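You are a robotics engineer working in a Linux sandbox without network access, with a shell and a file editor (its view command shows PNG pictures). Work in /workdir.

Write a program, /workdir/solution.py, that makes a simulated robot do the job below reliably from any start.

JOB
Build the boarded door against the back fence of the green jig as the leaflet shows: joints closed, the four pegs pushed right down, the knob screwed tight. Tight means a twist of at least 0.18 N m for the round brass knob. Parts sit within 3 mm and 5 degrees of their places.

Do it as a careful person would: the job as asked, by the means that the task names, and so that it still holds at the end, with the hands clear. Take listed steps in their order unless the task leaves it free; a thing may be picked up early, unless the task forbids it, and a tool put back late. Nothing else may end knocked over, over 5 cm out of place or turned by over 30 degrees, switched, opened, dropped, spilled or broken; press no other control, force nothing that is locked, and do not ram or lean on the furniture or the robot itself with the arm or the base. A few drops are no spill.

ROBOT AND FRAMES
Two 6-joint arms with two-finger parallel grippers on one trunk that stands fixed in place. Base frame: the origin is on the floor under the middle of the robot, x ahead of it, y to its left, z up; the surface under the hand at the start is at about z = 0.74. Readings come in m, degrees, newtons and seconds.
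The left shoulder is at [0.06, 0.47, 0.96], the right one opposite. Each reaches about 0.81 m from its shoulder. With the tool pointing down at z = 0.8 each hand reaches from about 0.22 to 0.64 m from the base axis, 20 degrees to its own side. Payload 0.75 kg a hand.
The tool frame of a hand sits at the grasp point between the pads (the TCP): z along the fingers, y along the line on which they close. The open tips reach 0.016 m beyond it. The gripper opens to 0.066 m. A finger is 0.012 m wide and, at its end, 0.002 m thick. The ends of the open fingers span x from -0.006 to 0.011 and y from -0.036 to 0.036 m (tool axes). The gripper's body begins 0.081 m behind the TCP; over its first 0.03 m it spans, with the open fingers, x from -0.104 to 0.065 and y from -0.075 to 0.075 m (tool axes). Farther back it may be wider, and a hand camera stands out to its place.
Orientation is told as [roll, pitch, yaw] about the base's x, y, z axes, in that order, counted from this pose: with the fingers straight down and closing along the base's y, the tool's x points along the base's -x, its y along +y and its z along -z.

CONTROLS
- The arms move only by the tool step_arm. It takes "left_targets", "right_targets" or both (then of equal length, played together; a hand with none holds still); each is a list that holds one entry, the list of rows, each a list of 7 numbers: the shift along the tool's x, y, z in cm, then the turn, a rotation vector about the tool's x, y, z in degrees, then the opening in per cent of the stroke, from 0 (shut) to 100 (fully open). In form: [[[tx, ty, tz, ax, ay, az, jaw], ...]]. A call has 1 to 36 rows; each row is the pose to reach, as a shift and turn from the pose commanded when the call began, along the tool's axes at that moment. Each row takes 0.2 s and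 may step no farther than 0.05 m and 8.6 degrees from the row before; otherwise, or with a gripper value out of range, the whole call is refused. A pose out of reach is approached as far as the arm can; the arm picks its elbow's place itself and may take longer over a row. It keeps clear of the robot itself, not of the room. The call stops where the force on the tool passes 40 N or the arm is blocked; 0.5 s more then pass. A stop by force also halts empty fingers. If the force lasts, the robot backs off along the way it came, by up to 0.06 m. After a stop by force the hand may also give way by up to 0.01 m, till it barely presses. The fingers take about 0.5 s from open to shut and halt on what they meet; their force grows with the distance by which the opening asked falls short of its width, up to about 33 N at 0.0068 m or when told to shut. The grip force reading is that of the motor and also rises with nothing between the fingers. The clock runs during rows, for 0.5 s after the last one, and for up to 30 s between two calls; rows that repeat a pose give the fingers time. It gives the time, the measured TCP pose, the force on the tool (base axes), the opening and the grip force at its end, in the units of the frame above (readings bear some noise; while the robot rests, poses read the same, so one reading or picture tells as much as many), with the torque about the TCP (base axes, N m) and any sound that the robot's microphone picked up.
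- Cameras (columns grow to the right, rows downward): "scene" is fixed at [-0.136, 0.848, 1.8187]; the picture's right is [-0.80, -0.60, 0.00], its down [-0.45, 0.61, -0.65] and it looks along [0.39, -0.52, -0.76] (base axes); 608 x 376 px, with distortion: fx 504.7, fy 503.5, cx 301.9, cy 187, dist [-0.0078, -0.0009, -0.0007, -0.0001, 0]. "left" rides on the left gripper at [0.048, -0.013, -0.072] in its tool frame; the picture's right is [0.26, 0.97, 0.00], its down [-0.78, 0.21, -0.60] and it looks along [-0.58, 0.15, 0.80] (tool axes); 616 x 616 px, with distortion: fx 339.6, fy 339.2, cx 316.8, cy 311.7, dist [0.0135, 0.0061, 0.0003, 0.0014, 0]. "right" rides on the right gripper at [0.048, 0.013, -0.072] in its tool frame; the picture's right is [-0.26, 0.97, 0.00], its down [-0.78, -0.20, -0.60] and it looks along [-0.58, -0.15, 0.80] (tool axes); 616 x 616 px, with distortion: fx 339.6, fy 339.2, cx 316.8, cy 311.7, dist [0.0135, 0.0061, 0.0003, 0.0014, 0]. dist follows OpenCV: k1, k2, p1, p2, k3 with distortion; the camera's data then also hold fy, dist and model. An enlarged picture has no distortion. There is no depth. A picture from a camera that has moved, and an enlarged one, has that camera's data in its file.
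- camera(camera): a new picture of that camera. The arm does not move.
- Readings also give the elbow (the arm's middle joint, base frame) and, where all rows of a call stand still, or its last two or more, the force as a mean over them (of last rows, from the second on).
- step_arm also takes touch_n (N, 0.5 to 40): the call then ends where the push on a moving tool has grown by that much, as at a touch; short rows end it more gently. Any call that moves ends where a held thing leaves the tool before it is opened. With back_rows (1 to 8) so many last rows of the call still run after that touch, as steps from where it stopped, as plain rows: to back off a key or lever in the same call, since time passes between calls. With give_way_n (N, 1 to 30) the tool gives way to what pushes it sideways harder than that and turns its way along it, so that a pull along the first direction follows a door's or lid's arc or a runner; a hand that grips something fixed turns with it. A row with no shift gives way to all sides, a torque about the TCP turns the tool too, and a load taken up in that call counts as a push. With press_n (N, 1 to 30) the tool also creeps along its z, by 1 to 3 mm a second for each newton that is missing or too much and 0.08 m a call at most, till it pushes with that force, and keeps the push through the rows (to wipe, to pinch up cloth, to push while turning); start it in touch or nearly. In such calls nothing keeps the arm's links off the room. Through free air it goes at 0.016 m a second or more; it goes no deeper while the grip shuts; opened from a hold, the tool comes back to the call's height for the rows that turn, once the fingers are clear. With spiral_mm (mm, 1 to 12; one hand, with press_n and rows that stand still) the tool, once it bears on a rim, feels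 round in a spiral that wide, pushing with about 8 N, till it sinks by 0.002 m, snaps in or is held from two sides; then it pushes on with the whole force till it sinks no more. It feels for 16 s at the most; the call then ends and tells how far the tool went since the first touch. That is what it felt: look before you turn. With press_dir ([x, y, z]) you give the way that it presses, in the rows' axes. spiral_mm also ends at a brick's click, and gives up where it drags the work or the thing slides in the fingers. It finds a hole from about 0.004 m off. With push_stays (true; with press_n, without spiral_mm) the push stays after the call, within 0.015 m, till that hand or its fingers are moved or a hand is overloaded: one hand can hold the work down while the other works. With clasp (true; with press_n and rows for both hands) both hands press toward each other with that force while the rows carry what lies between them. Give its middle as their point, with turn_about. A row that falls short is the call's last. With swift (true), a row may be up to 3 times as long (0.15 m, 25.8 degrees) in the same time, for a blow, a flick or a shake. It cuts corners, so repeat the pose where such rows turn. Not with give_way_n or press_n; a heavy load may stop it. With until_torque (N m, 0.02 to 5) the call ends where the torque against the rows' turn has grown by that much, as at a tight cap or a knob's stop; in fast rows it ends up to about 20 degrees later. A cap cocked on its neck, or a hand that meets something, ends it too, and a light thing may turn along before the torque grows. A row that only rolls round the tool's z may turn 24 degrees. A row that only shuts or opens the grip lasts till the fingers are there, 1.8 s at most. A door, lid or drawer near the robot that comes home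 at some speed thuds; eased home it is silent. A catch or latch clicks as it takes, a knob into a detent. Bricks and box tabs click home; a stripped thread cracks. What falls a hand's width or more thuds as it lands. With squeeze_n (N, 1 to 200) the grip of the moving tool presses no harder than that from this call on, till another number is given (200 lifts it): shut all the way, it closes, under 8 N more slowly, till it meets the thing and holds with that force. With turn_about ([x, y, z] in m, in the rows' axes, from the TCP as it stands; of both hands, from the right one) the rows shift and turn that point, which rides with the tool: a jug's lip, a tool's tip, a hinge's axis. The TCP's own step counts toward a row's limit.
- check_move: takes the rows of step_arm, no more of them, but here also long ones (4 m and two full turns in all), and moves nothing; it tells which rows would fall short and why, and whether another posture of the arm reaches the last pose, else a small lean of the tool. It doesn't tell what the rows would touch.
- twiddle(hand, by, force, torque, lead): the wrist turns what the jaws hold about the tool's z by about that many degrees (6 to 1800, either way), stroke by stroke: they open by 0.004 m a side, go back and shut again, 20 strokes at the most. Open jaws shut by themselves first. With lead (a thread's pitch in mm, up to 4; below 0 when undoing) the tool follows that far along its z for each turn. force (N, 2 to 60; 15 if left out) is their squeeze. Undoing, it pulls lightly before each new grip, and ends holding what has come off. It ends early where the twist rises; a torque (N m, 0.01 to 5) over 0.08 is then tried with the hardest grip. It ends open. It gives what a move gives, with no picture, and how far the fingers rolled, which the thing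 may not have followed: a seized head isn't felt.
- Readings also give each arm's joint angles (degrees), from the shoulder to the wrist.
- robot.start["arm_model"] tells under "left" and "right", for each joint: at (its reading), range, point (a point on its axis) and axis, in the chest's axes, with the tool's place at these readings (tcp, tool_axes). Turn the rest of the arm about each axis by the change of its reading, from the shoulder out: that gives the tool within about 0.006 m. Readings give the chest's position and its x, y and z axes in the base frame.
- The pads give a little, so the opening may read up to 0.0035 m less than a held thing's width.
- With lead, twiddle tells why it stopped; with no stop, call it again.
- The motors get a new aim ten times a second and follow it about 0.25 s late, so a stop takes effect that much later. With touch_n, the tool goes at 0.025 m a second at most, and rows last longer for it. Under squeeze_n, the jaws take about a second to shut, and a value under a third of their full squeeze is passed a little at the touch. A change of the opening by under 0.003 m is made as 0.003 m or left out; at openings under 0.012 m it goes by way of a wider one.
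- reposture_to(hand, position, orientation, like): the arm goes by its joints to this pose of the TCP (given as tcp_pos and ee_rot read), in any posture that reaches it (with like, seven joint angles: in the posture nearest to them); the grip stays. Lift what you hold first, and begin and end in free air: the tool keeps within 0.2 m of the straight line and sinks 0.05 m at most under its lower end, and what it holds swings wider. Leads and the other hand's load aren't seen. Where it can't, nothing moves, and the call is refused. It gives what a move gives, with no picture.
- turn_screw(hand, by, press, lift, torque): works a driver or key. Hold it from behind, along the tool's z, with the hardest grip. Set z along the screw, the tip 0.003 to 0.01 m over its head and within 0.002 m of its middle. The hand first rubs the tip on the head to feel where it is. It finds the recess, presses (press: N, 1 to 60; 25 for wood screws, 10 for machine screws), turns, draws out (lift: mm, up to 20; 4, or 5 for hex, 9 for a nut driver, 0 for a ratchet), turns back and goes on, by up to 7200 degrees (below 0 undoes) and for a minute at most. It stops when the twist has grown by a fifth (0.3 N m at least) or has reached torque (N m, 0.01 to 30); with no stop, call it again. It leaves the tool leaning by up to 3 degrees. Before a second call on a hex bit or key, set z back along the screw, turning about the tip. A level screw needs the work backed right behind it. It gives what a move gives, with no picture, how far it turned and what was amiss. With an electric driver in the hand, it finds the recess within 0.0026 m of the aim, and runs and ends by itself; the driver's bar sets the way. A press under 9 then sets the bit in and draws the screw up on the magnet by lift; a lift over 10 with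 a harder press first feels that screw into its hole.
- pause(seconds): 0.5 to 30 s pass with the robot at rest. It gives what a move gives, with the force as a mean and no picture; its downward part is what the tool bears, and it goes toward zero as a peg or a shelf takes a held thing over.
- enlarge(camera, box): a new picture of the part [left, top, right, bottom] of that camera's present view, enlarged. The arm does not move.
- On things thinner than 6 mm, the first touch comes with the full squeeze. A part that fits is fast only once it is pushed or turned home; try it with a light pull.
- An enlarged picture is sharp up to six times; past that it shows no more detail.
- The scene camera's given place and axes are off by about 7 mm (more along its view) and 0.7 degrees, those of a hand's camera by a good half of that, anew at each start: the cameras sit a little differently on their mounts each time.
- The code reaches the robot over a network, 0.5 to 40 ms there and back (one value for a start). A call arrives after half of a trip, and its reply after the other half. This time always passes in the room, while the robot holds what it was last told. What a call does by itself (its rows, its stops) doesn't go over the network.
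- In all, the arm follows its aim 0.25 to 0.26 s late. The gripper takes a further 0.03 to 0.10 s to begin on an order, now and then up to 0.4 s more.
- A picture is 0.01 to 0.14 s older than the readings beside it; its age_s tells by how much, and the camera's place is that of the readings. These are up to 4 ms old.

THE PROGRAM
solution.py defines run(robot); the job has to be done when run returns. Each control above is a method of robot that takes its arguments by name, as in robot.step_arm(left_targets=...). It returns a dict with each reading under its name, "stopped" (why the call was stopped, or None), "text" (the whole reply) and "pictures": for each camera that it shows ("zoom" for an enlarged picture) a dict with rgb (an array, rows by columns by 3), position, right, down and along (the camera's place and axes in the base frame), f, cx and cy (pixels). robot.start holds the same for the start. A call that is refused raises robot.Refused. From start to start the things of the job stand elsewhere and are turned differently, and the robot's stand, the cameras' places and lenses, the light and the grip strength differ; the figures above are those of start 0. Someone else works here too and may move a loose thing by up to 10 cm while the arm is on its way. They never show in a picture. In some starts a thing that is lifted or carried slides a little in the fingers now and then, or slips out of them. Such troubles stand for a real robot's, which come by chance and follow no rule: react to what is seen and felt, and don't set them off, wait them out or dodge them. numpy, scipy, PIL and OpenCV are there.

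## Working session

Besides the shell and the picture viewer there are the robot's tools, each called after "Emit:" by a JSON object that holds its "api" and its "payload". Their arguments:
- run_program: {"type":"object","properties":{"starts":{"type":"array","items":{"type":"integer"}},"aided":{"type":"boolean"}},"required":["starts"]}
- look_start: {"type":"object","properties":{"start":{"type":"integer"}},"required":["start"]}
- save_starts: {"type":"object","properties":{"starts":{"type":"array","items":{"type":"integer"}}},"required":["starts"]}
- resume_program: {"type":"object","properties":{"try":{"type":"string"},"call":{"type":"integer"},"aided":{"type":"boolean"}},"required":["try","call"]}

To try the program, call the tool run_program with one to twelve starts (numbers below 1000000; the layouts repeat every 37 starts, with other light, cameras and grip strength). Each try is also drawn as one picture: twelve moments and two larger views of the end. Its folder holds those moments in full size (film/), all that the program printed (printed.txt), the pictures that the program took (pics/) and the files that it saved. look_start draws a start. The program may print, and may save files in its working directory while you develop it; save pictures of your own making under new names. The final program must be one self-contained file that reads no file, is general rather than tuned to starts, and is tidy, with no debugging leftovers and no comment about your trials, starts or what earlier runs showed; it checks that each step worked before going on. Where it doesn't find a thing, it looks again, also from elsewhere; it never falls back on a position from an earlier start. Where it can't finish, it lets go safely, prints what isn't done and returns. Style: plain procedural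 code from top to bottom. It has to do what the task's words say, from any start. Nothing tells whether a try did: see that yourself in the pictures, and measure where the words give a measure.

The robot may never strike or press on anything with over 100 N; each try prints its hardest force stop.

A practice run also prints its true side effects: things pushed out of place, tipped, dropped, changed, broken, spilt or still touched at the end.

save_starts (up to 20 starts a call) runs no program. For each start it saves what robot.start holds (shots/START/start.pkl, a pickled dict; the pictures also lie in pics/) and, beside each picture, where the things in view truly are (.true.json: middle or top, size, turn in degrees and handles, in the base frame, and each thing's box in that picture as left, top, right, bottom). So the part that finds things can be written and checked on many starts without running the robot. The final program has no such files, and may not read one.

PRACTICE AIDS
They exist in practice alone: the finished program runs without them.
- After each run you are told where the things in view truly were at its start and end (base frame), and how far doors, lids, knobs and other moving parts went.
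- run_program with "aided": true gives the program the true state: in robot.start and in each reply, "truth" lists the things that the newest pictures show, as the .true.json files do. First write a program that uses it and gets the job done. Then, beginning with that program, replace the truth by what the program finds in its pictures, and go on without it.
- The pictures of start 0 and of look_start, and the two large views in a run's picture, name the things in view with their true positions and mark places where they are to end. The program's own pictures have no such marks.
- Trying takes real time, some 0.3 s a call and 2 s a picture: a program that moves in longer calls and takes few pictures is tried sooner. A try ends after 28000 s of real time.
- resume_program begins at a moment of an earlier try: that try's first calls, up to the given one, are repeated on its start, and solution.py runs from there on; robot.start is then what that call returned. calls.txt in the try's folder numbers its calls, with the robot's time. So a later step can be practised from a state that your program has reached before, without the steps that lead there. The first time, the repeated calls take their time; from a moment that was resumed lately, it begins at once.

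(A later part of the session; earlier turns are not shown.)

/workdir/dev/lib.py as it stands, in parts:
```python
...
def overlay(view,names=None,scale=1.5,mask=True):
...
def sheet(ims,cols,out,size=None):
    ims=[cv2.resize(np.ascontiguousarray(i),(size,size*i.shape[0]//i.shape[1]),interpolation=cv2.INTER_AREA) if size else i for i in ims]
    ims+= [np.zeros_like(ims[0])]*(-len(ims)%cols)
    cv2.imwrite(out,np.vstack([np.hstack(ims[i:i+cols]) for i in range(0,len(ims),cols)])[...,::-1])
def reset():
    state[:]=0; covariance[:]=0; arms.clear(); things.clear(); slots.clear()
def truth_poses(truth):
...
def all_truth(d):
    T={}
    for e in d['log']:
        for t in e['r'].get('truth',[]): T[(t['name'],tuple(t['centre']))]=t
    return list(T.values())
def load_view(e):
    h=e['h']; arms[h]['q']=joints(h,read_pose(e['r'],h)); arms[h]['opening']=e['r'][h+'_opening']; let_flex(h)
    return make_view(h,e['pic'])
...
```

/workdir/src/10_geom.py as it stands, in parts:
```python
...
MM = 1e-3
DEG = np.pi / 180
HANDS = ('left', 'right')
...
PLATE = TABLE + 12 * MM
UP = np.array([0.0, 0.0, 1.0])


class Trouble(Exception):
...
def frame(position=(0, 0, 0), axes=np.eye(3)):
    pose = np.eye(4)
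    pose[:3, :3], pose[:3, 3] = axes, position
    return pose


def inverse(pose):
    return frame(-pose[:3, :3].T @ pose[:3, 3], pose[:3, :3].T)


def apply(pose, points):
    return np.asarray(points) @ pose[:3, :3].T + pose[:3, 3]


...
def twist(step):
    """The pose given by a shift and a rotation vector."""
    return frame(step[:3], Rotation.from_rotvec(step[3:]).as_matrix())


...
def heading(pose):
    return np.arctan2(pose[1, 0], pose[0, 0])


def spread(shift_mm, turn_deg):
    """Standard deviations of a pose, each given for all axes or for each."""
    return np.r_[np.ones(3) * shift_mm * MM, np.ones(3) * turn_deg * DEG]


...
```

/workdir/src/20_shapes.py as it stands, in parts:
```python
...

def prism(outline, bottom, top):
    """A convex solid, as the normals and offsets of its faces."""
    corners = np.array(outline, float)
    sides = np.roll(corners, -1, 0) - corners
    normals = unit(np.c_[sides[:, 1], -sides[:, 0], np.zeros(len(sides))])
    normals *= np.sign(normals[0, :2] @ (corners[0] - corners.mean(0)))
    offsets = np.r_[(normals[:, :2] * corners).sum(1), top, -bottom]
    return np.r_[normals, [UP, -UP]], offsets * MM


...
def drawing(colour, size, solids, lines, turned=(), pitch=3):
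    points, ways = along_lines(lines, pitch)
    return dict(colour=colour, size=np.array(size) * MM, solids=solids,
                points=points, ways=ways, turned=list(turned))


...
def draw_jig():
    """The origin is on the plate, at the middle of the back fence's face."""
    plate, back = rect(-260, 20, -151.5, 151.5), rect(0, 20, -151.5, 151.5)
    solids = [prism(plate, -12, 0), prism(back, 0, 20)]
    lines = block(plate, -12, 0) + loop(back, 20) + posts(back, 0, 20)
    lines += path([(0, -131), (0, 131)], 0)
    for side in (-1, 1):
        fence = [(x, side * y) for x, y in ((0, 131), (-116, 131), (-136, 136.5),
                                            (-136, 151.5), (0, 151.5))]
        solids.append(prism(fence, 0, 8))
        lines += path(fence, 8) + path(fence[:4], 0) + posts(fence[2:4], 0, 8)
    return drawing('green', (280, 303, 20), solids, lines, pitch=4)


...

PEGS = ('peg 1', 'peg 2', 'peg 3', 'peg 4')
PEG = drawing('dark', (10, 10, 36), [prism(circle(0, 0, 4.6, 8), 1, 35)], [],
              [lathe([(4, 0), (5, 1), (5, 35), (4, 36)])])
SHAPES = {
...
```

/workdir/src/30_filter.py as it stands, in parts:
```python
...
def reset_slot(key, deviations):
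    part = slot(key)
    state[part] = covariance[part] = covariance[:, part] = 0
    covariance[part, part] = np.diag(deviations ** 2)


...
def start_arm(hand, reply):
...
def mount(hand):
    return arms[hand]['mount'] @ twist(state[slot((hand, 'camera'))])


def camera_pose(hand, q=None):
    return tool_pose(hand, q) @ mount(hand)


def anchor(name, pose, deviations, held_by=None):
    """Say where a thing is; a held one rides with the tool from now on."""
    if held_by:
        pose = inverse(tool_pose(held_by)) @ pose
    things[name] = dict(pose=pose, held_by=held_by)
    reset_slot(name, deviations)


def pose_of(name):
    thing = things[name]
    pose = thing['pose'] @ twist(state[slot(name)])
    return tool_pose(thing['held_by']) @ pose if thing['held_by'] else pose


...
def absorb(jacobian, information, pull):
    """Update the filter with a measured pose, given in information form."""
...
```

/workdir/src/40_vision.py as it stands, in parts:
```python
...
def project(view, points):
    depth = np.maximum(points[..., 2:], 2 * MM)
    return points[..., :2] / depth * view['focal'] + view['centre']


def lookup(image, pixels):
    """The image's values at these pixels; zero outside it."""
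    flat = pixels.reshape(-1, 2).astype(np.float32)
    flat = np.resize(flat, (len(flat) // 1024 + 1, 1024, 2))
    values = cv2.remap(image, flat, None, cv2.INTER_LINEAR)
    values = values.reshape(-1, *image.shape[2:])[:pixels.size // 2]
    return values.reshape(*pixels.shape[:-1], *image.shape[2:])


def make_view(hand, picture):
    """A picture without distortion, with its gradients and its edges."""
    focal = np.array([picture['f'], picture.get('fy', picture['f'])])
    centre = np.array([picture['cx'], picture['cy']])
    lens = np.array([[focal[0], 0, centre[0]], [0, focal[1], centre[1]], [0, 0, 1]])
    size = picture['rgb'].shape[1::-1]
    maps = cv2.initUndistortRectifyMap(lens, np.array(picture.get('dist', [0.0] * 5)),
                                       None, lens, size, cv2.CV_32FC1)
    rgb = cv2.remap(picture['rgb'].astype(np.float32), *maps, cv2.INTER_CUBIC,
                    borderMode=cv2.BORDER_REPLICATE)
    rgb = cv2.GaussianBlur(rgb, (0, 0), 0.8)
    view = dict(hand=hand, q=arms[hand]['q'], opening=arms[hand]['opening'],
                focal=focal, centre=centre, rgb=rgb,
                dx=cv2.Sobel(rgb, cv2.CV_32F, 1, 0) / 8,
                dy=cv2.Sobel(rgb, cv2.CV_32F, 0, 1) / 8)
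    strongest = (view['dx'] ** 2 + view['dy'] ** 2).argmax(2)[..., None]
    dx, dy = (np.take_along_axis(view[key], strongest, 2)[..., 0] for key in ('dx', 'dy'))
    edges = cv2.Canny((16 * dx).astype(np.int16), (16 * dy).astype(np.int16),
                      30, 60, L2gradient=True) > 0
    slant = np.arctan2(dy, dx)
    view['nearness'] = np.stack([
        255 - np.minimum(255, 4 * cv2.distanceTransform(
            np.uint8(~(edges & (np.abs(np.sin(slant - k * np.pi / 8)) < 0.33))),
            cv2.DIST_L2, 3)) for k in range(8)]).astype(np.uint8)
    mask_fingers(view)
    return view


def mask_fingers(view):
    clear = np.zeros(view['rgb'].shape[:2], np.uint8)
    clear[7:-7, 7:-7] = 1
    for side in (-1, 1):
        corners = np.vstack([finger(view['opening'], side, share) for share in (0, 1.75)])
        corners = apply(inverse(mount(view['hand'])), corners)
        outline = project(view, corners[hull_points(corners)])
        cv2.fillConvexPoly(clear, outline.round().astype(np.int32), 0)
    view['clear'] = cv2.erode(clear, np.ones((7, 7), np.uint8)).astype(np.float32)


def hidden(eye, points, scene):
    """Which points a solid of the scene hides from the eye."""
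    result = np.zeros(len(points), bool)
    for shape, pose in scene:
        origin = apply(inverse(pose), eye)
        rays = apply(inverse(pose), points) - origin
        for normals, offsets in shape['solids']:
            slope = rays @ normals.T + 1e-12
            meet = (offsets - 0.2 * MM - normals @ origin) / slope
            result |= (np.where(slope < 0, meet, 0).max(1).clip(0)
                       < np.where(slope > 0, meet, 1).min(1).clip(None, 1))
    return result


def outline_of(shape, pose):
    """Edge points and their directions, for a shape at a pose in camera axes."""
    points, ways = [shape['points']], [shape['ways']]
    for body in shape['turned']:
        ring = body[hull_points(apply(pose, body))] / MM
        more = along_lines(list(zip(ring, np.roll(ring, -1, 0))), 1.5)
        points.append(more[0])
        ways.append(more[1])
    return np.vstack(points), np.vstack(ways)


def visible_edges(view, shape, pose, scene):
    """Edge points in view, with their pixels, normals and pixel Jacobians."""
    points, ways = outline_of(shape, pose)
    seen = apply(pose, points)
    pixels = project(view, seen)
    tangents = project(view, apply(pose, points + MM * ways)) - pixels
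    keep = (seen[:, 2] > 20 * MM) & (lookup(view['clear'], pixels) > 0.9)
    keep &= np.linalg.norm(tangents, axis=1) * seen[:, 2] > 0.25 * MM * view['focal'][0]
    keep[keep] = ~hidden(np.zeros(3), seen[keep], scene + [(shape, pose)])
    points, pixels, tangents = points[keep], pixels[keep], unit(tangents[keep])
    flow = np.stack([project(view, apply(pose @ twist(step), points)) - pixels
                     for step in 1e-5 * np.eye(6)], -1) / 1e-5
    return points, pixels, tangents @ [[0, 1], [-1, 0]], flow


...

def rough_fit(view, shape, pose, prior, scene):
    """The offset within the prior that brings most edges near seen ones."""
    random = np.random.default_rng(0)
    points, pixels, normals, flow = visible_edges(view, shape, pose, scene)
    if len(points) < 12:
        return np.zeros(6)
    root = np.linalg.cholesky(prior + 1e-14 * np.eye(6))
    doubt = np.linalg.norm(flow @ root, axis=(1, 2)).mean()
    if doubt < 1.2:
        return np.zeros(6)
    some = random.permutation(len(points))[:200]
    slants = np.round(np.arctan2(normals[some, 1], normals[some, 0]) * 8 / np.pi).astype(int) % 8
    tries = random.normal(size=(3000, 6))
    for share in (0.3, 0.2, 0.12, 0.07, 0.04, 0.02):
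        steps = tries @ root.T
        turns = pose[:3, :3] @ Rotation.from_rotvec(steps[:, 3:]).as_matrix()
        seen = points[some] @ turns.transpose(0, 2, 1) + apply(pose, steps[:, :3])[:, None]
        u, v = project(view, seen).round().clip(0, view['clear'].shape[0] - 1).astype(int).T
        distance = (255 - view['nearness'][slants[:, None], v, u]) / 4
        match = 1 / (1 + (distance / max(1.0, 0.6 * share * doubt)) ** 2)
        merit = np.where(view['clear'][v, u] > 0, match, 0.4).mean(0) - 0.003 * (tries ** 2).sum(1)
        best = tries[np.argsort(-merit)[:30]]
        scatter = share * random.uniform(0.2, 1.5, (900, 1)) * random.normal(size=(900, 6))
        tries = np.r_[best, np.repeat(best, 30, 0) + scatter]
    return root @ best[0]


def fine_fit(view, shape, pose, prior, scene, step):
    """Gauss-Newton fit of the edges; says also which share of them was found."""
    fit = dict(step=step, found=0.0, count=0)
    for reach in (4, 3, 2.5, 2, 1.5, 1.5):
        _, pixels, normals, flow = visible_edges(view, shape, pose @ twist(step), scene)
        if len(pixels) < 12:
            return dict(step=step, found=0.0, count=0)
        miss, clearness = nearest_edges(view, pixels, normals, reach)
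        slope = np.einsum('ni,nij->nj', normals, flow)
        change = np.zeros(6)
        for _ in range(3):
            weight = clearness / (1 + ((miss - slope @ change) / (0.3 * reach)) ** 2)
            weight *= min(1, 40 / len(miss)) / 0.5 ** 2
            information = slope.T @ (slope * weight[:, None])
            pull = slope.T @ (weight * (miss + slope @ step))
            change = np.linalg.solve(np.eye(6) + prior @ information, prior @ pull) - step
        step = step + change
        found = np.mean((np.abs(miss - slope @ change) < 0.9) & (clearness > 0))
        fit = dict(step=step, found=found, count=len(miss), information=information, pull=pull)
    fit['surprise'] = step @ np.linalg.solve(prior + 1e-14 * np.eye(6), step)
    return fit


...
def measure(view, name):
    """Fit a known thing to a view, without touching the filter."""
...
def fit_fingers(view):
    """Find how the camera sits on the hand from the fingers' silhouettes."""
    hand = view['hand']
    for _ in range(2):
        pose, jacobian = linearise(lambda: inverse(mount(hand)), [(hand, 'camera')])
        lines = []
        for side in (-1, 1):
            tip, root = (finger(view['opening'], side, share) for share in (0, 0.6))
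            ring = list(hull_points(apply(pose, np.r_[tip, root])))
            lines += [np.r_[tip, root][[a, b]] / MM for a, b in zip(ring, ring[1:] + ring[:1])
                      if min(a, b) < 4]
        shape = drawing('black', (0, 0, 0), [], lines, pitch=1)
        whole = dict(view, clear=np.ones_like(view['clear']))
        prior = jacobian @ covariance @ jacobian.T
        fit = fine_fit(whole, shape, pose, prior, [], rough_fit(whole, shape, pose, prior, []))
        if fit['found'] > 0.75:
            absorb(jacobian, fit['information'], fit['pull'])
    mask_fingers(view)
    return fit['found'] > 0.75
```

View /tmp/a.png

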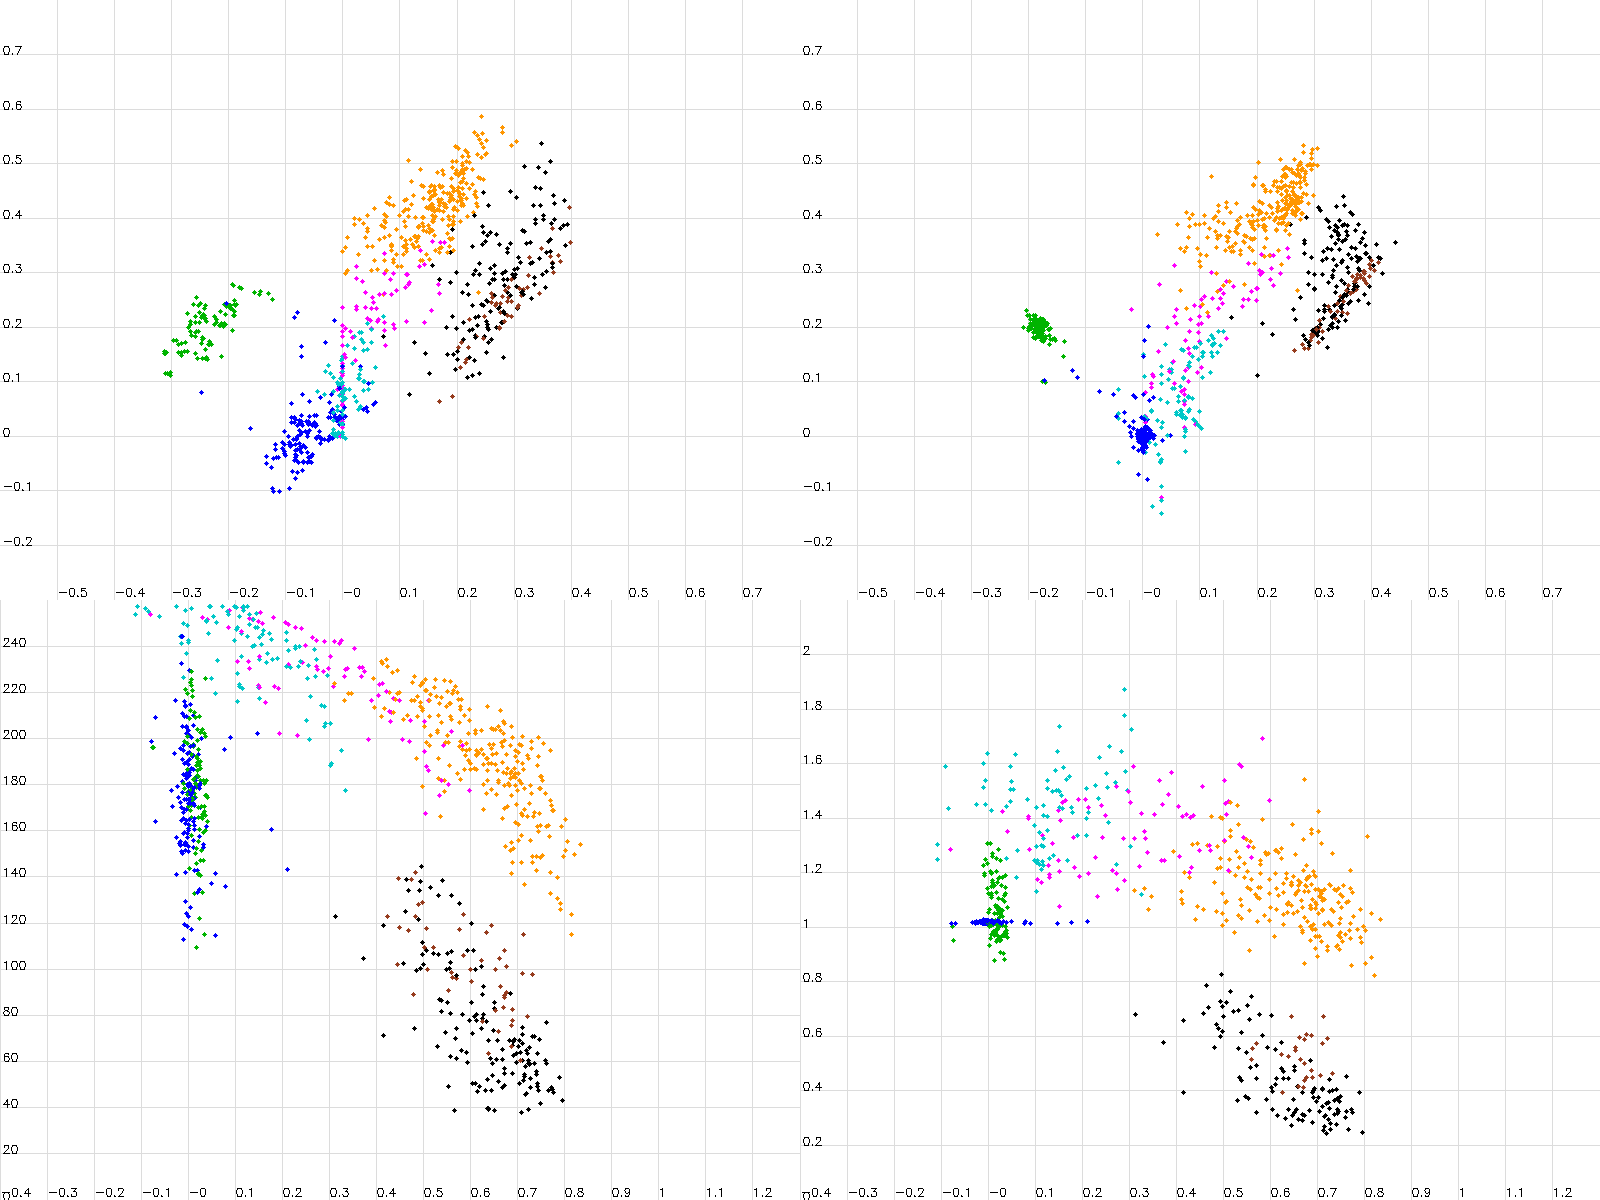

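```bash
cd /workdir && python3 - <<'E'
s=open('src/40_vision.py').read()
a=s.index('def hidden('); b=s.index('def outline_of')
s=s[:a]+'''def cast(rays, scene):
    """At what multiple of each ray the scene is met, and the colour there."""
    nearest, colours = np.full(len(rays), np.inf), np.full(len(rays), 'table')
    for shape, pose in scene:
        eye, ways = inverse(pose)[:3, 3], rays @ pose[:3, :3]
        for normals, offsets, colour in shape['solids']:
            slope = ways @ normals.T + 1e-12
            meet = (offsets - 0.2 * MM - normals @ eye) / slope
            enter = np.where(slope < 0, meet, 0).max(1)
            hit = enter < np.minimum(nearest, np.where(slope > 0, meet, np.inf).min(1))
            nearest[hit], colours[hit] = enter[hit], colour or shape['colour']
    return nearest, colours


'''+s[b:]
s=s.replace("keep[keep] = ~hidden(np.zeros(3), seen[keep], scene + [(shape, pose)])","keep[keep] = cast(seen[keep], scene + [(shape, pose)])[0] > 1")
a=s.index('def rough_fit('); b=s.index('def fine_fit')
s=s[:a]+'''def agreement(view, shape, pose, scene, changes, blur):
    """How well edges and colours agree with the view, for each change of pose."""
    points, pixels, normals, _ = visible_edges(view, shape, pose, scene)
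    if len(points) < 12:
        return np.zeros(len(changes))
    some = RANDOM.permutation(len(points))[:160]
    points, pixels, normals = points[some], pixels[some], normals[some]
    aside = normals * RANDOM.uniform(2, 2 + 2 * blur, (len(points), 1))
    depth = np.tile(apply(pose, points)[:, 2:], (2, 1))
    probes = rays_through(view, np.r_[pixels + aside, pixels - aside]) * depth
    colours = cast(probes, scene + [(shape, pose)])[1]
    expected = np.where(colours == shape['colour'], 1.0, -1.0)
    if shape['colour'] != 'green':
        expected[colours == 'fence'] = 0
    points = np.r_[points, apply(inverse(pose), probes)].astype(np.float32)
    turns = pose[:3, :3] @ Rotation.from_rotvec(changes[:, 3:]).as_matrix()
    seen = points @ turns.transpose(0, 2, 1).astype(np.float32)
    seen += apply(pose, changes[:, :3])[:, None]
    u, v = (project(view, seen) + 0.5).clip(0, len(view['clear']) - 1).astype(int).T
    count = len(pixels)
    slants = np.round(np.arctan2(normals[:, 1], normals[:, 0]) * 8 / np.pi).astype(int) % 8
    distance = view['distance'][slants[:, None], v[:count], u[:count]] / 4
    edges = (1 / (1 + (distance / blur) ** 2) - 0.4) * view['clear'][v[:count], u[:count]]
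    paint = (view[shape['colour']] - 0.5) * view['clear']
    return edges.mean(0) + 2 * (expected[:, None] * paint[v[count:], u[count:]]).mean(0)


def rough_fit(view, shape, pose, prior, scene):
    """The offset within the prior that agrees best with the view."""
    flow = visible_edges(view, shape, pose, scene)[3]
    root = np.linalg.cholesky(prior + 1e-14 * np.eye(6))
    if len(flow) < 12:
        return np.zeros(6)
    blur = 0.3 * np.linalg.norm(flow @ root, axis=(1, 2)).mean()
    tries, best = 1.2 * RANDOM.normal(size=(2500, 6)), np.zeros(6)
    rounds = int(np.clip(4 + 3 * np.log2(blur + 0.1), 2, 14))
    for _ in range(rounds):
        merit = agreement(view, shape, pose @ twist(root @ best), scene,
                          (tries - best) @ root.T, max(blur, 1.0))
        elite = tries[np.argsort(0.003 * (tries ** 2).sum(1) - merit)[:25]]
        best, blur = elite[0], 0.7 * blur
        scatter = RANDOM.normal(size=(600, 25)) @ (elite - elite.mean(0)) / 5
        scatter *= RANDOM.uniform(0.2, 1.3, (600, 1))
        tries = np.r_[elite, np.repeat(elite[:12], 50, 0) + scatter]
    return root @ best


'''+s[b:]
s=s.replace('''    view['nearness'] = np.stack([
        255 - np.minimum(255, 4 * cv2.distanceTransform(''','''    view['distance'] = np.stack([
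        np.minimum(255, 4 * cv2.distanceTransform(''')
s=s.replace("    mask_fingers(view)\n    return view\n",'''    mask_fingers(view)
    sort_colours(view)
    return view


def ramp(values, low, high):
    return np.clip((values - low) / (high - low), 0, 1)


def sort_colours(view):
    """Say for each pixel how green, wooden, dark, pale, brassy and black it is."""
    level = view['rgb'].clip(0, 255)
    logs, light = np.log(level + 3), level.mean(2)
    red, yellow = logs[..., 0] - logs[..., 1], logs[..., 1] - logs[..., 2]
    arm = arms[view['hand']]
    plate = (yellow - red > 0.3) & (red < -0.1) & (light > 80) & (level.max(2) < 245)
    if 'tint' not in arm and plate.sum() > 20000:
        arm['tint'] = np.median(red[plate]) + 0.18, np.median(yellow[plate]) - 0.2
    tint = arm.get('tint', (-0.06, 0.02))
    red, yellow = red - np.float32(tint[0]), yellow - np.float32(tint[1])
    view['green'] = ramp(yellow - red, 0.14, 0.26) * ramp(red, -0.04, -0.1) * ramp(light, 15, 30)
    view['dark'] = (ramp(red, 0.12, 0.22) * ramp(light, 165, 145) * ramp(light, 10, 18)
                    * np.maximum(ramp(yellow - red, 0.16, 0.08), ramp(light, 60, 40)))
    view['wood'] = ramp(yellow, 0.2, 0.3) * ramp(red, -0.04, 0.02) * (1 - view['dark'])
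    view['pale'] = np.maximum(ramp(red + yellow, 0.04, 0.11) * ramp(light, 110, 160),
                              ramp(level[..., 0], 240, 251)) * (1 - view['wood']) * (1 - view['green'])
    view['black'] = ramp(level.max(2), 95, 65)
''')
s=s.replace("def lookup(",'''def rays_through(view, pixels):
    return np.c_[(pixels - view['centre']) / view['focal'], np.ones(len(pixels))]


def lookup(''')
s=s.replace('''        shape = drawing('black', (0, 0, 0), [], lines, pitch=1)
''','''        shape = drawing('black', (0, 0, 0), [], lines, pitch=1)
''')
open('src/40_vision.py','w').write(s)
s=open('src/20_shapes.py').read()
s=s.replace("def prism(outline, bottom, top):","def prism(outline, bottom, top, colour=None):").replace("return np.r_[normals, [UP, -UP]], offsets * MM","return np.r_[normals, [UP, -UP]], offsets * MM, colour")
s=s.replace("prism(back, 0, 20)]","prism(back, 0, 20, 'fence')]").replace("prism(fence, 0, 8))","prism(fence, 0, 8, 'fence'))")
s=s.replace("PEGS = (","\n\nPEGS = (").replace("\n\n\n\n\nPEGS","\n\n\nPEGS")
open('src/20_shapes.py','w').write(s)
s=open('src/10_geom.py').read()
s=s.replace("UP = np.array([0.0, 0.0, 1.0])\n","UP = np.array([0.0, 0.0, 1.0])\nRANDOM = np.random.default_rng(0)\n")
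open('src/10_geom.py','w').write(s)
s=open('src/40_vision.py').read()
s=s.replace("    if shape['colour'] != 'green':\n        expected[colours == 'fence'] = 0\n","    expected[(colours == 'fence') & (shape['colour'] != 'green')] = 0\n    expected *= bool(shape['solids'])\n")
open('src/40_vision.py','w').write(s)
E
cat > dev/t1.py <<'E'
exec(open('/workdir/dev/lib.py').read())
J=pickle.load(open('dev/jigs.pkl','rb'))
FLEX=spread(3,1.0)
for k in map(int,sys.argv[1:]):
    reset(); d=pickle.load(open(f'runs/006_start{k}/log.pkl','rb')); s=pickle.load(open(f'shots/{k}/start.pkl','rb'))
    for h in HANDS: start_arm(h,s)
    anchor('jig',frame([J[k][0],J[k][1],PLATE]),spread(np.array([15,15,.1]),np.array([.05,.05,2])))
    TP=truth_poses(all_truth(d))
    for n,T in TP.items(): anchor(n,T,spread(np.array([.4,.4,.1]),np.array([.05,.05,.3])))
    ims=[]; V=[]; cl=[]
    for i in (2,4,3,5,1,6,0,9,11,10,12,8,13,7):
        t=time.time(); v=load_view(d['log'][i]); t1=time.time()-t
        reset_slot((v['hand'],'flex'),FLEX)
        ok=fit_fingers(v); out=[]
        for n in things:
            if n in PEGS: continue
            f=measure(v,n)
            if f['count']>25:
                g=f['found']>.55 and f['surprise']<40
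                if g: absorb(f['jacobian'],f['information'],f['pull'])
                out.append(f"{''.join(w[0] for w in n.split())}:{f['found']:.2f}/{f['surprise']:.0f}")
        if len(sys.argv)==2: print(i,ok,' '.join(out),'%.1f %.1f'%(t1,time.time()-t))
        ims.append(overlay(v)); V.append((i,v['hand'],v['q'],d['log'][i]['qc'],camera_pose(v['hand']),len(out)))
        c=sum(v[n][...,None]*np.array(col) for n,col in dict(green=(0,160,0),wood=(255,150,0),dark=(200,0,0),pale=(255,255,255)).items()); cl.append((c*v['clear'][...,None]).clip(0,255).astype(np.uint8)[::-1,::-1])
    print(k,'jig',pose_of('jig')[:3,3]*1e3,heading(pose_of('jig'))/DEG)
    pickle.dump((V,{h:mount(h) for h in HANDS}),open(f'/tmp/fit{k}.pkl','wb'))
    sheet([ims[i] for i in(0,1,3,7,8,10)],3,f'/tmp/a{k}.png',660); sheet(cl,5,f'/tmp/c{k}.png',400)
E
python3 dev/t1.py 1
```

```text
2 True j:0.84/8 ps:0.77/6 lr:0.72/2 fpb:0.91/2 db:0.95/1 pb:0.87/1 0.1 1.4
4 True j:0.82/5 ps:0.97/7 ss:0.81/2 lr:0.76/2 rr:0.86/1 lpb:0.85/0 kb:0.95/0 0.1 1.1
3 True j:0.88/9 ps:0.74/14 lr:0.76/2 fpb:0.82/7 db:0.89/4 pb:0.86/24 0.1 0.9
5 True j:0.79/2 ps:0.81/3 lr:0.35/7 fpb:0.89/61 db:0.90/54 pb:0.91/57 0.1 0.9
1 True j:1.00/1 ps:0.98/1 lr:0.86/4 fpb:0.96/4 db:0.98/0 pb:0.93/1 0.1 1.0
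6 True ps:1.00/2 lr:0.96/1 fpb:0.82/1 db:0.83/1 pb:0.96/1 0.1 0.8
0 True fpb:0.80/0 db:0.71/2 pb:0.97/1 0.1 0.6
9 True j:0.80/6 ss:0.86/3 rr:0.71/4 lpb:0.83/1 0.1 1.1
11 True j:0.78/3 ps:0.94/7 ss:0.96/9 lr:0.82/1 fpb:0.81/1 db:0.90/1 pb:0.96/0 0.1 1.2
10 True j:0.94/1 ss:0.92/5 rr:0.93/4 lpb:0.91/0 kb:0.88/1 0.1 0.9
12 True j:0.71/2 ss:0.76/5 rr:0.86/5 lpb:0.84/1 kb:0.86/9 0.1 0.9
8 True j:0.90/1 ss:0.88/1 rr:0.97/2 lpb:0.83/1 kb:0.75/2 0.1 1.0
13 True j:0.96/1 ss:0.88/1 rr:0.92/0 lpb:0.91/3 kb:0.86/2 0.1 0.9
7 True rr:0.89/1 lpb:0.62/1 kb:0.86/0 0.1 0.6
1 jig [590.91 -25.42 751.94] -0.05206693279942207
```

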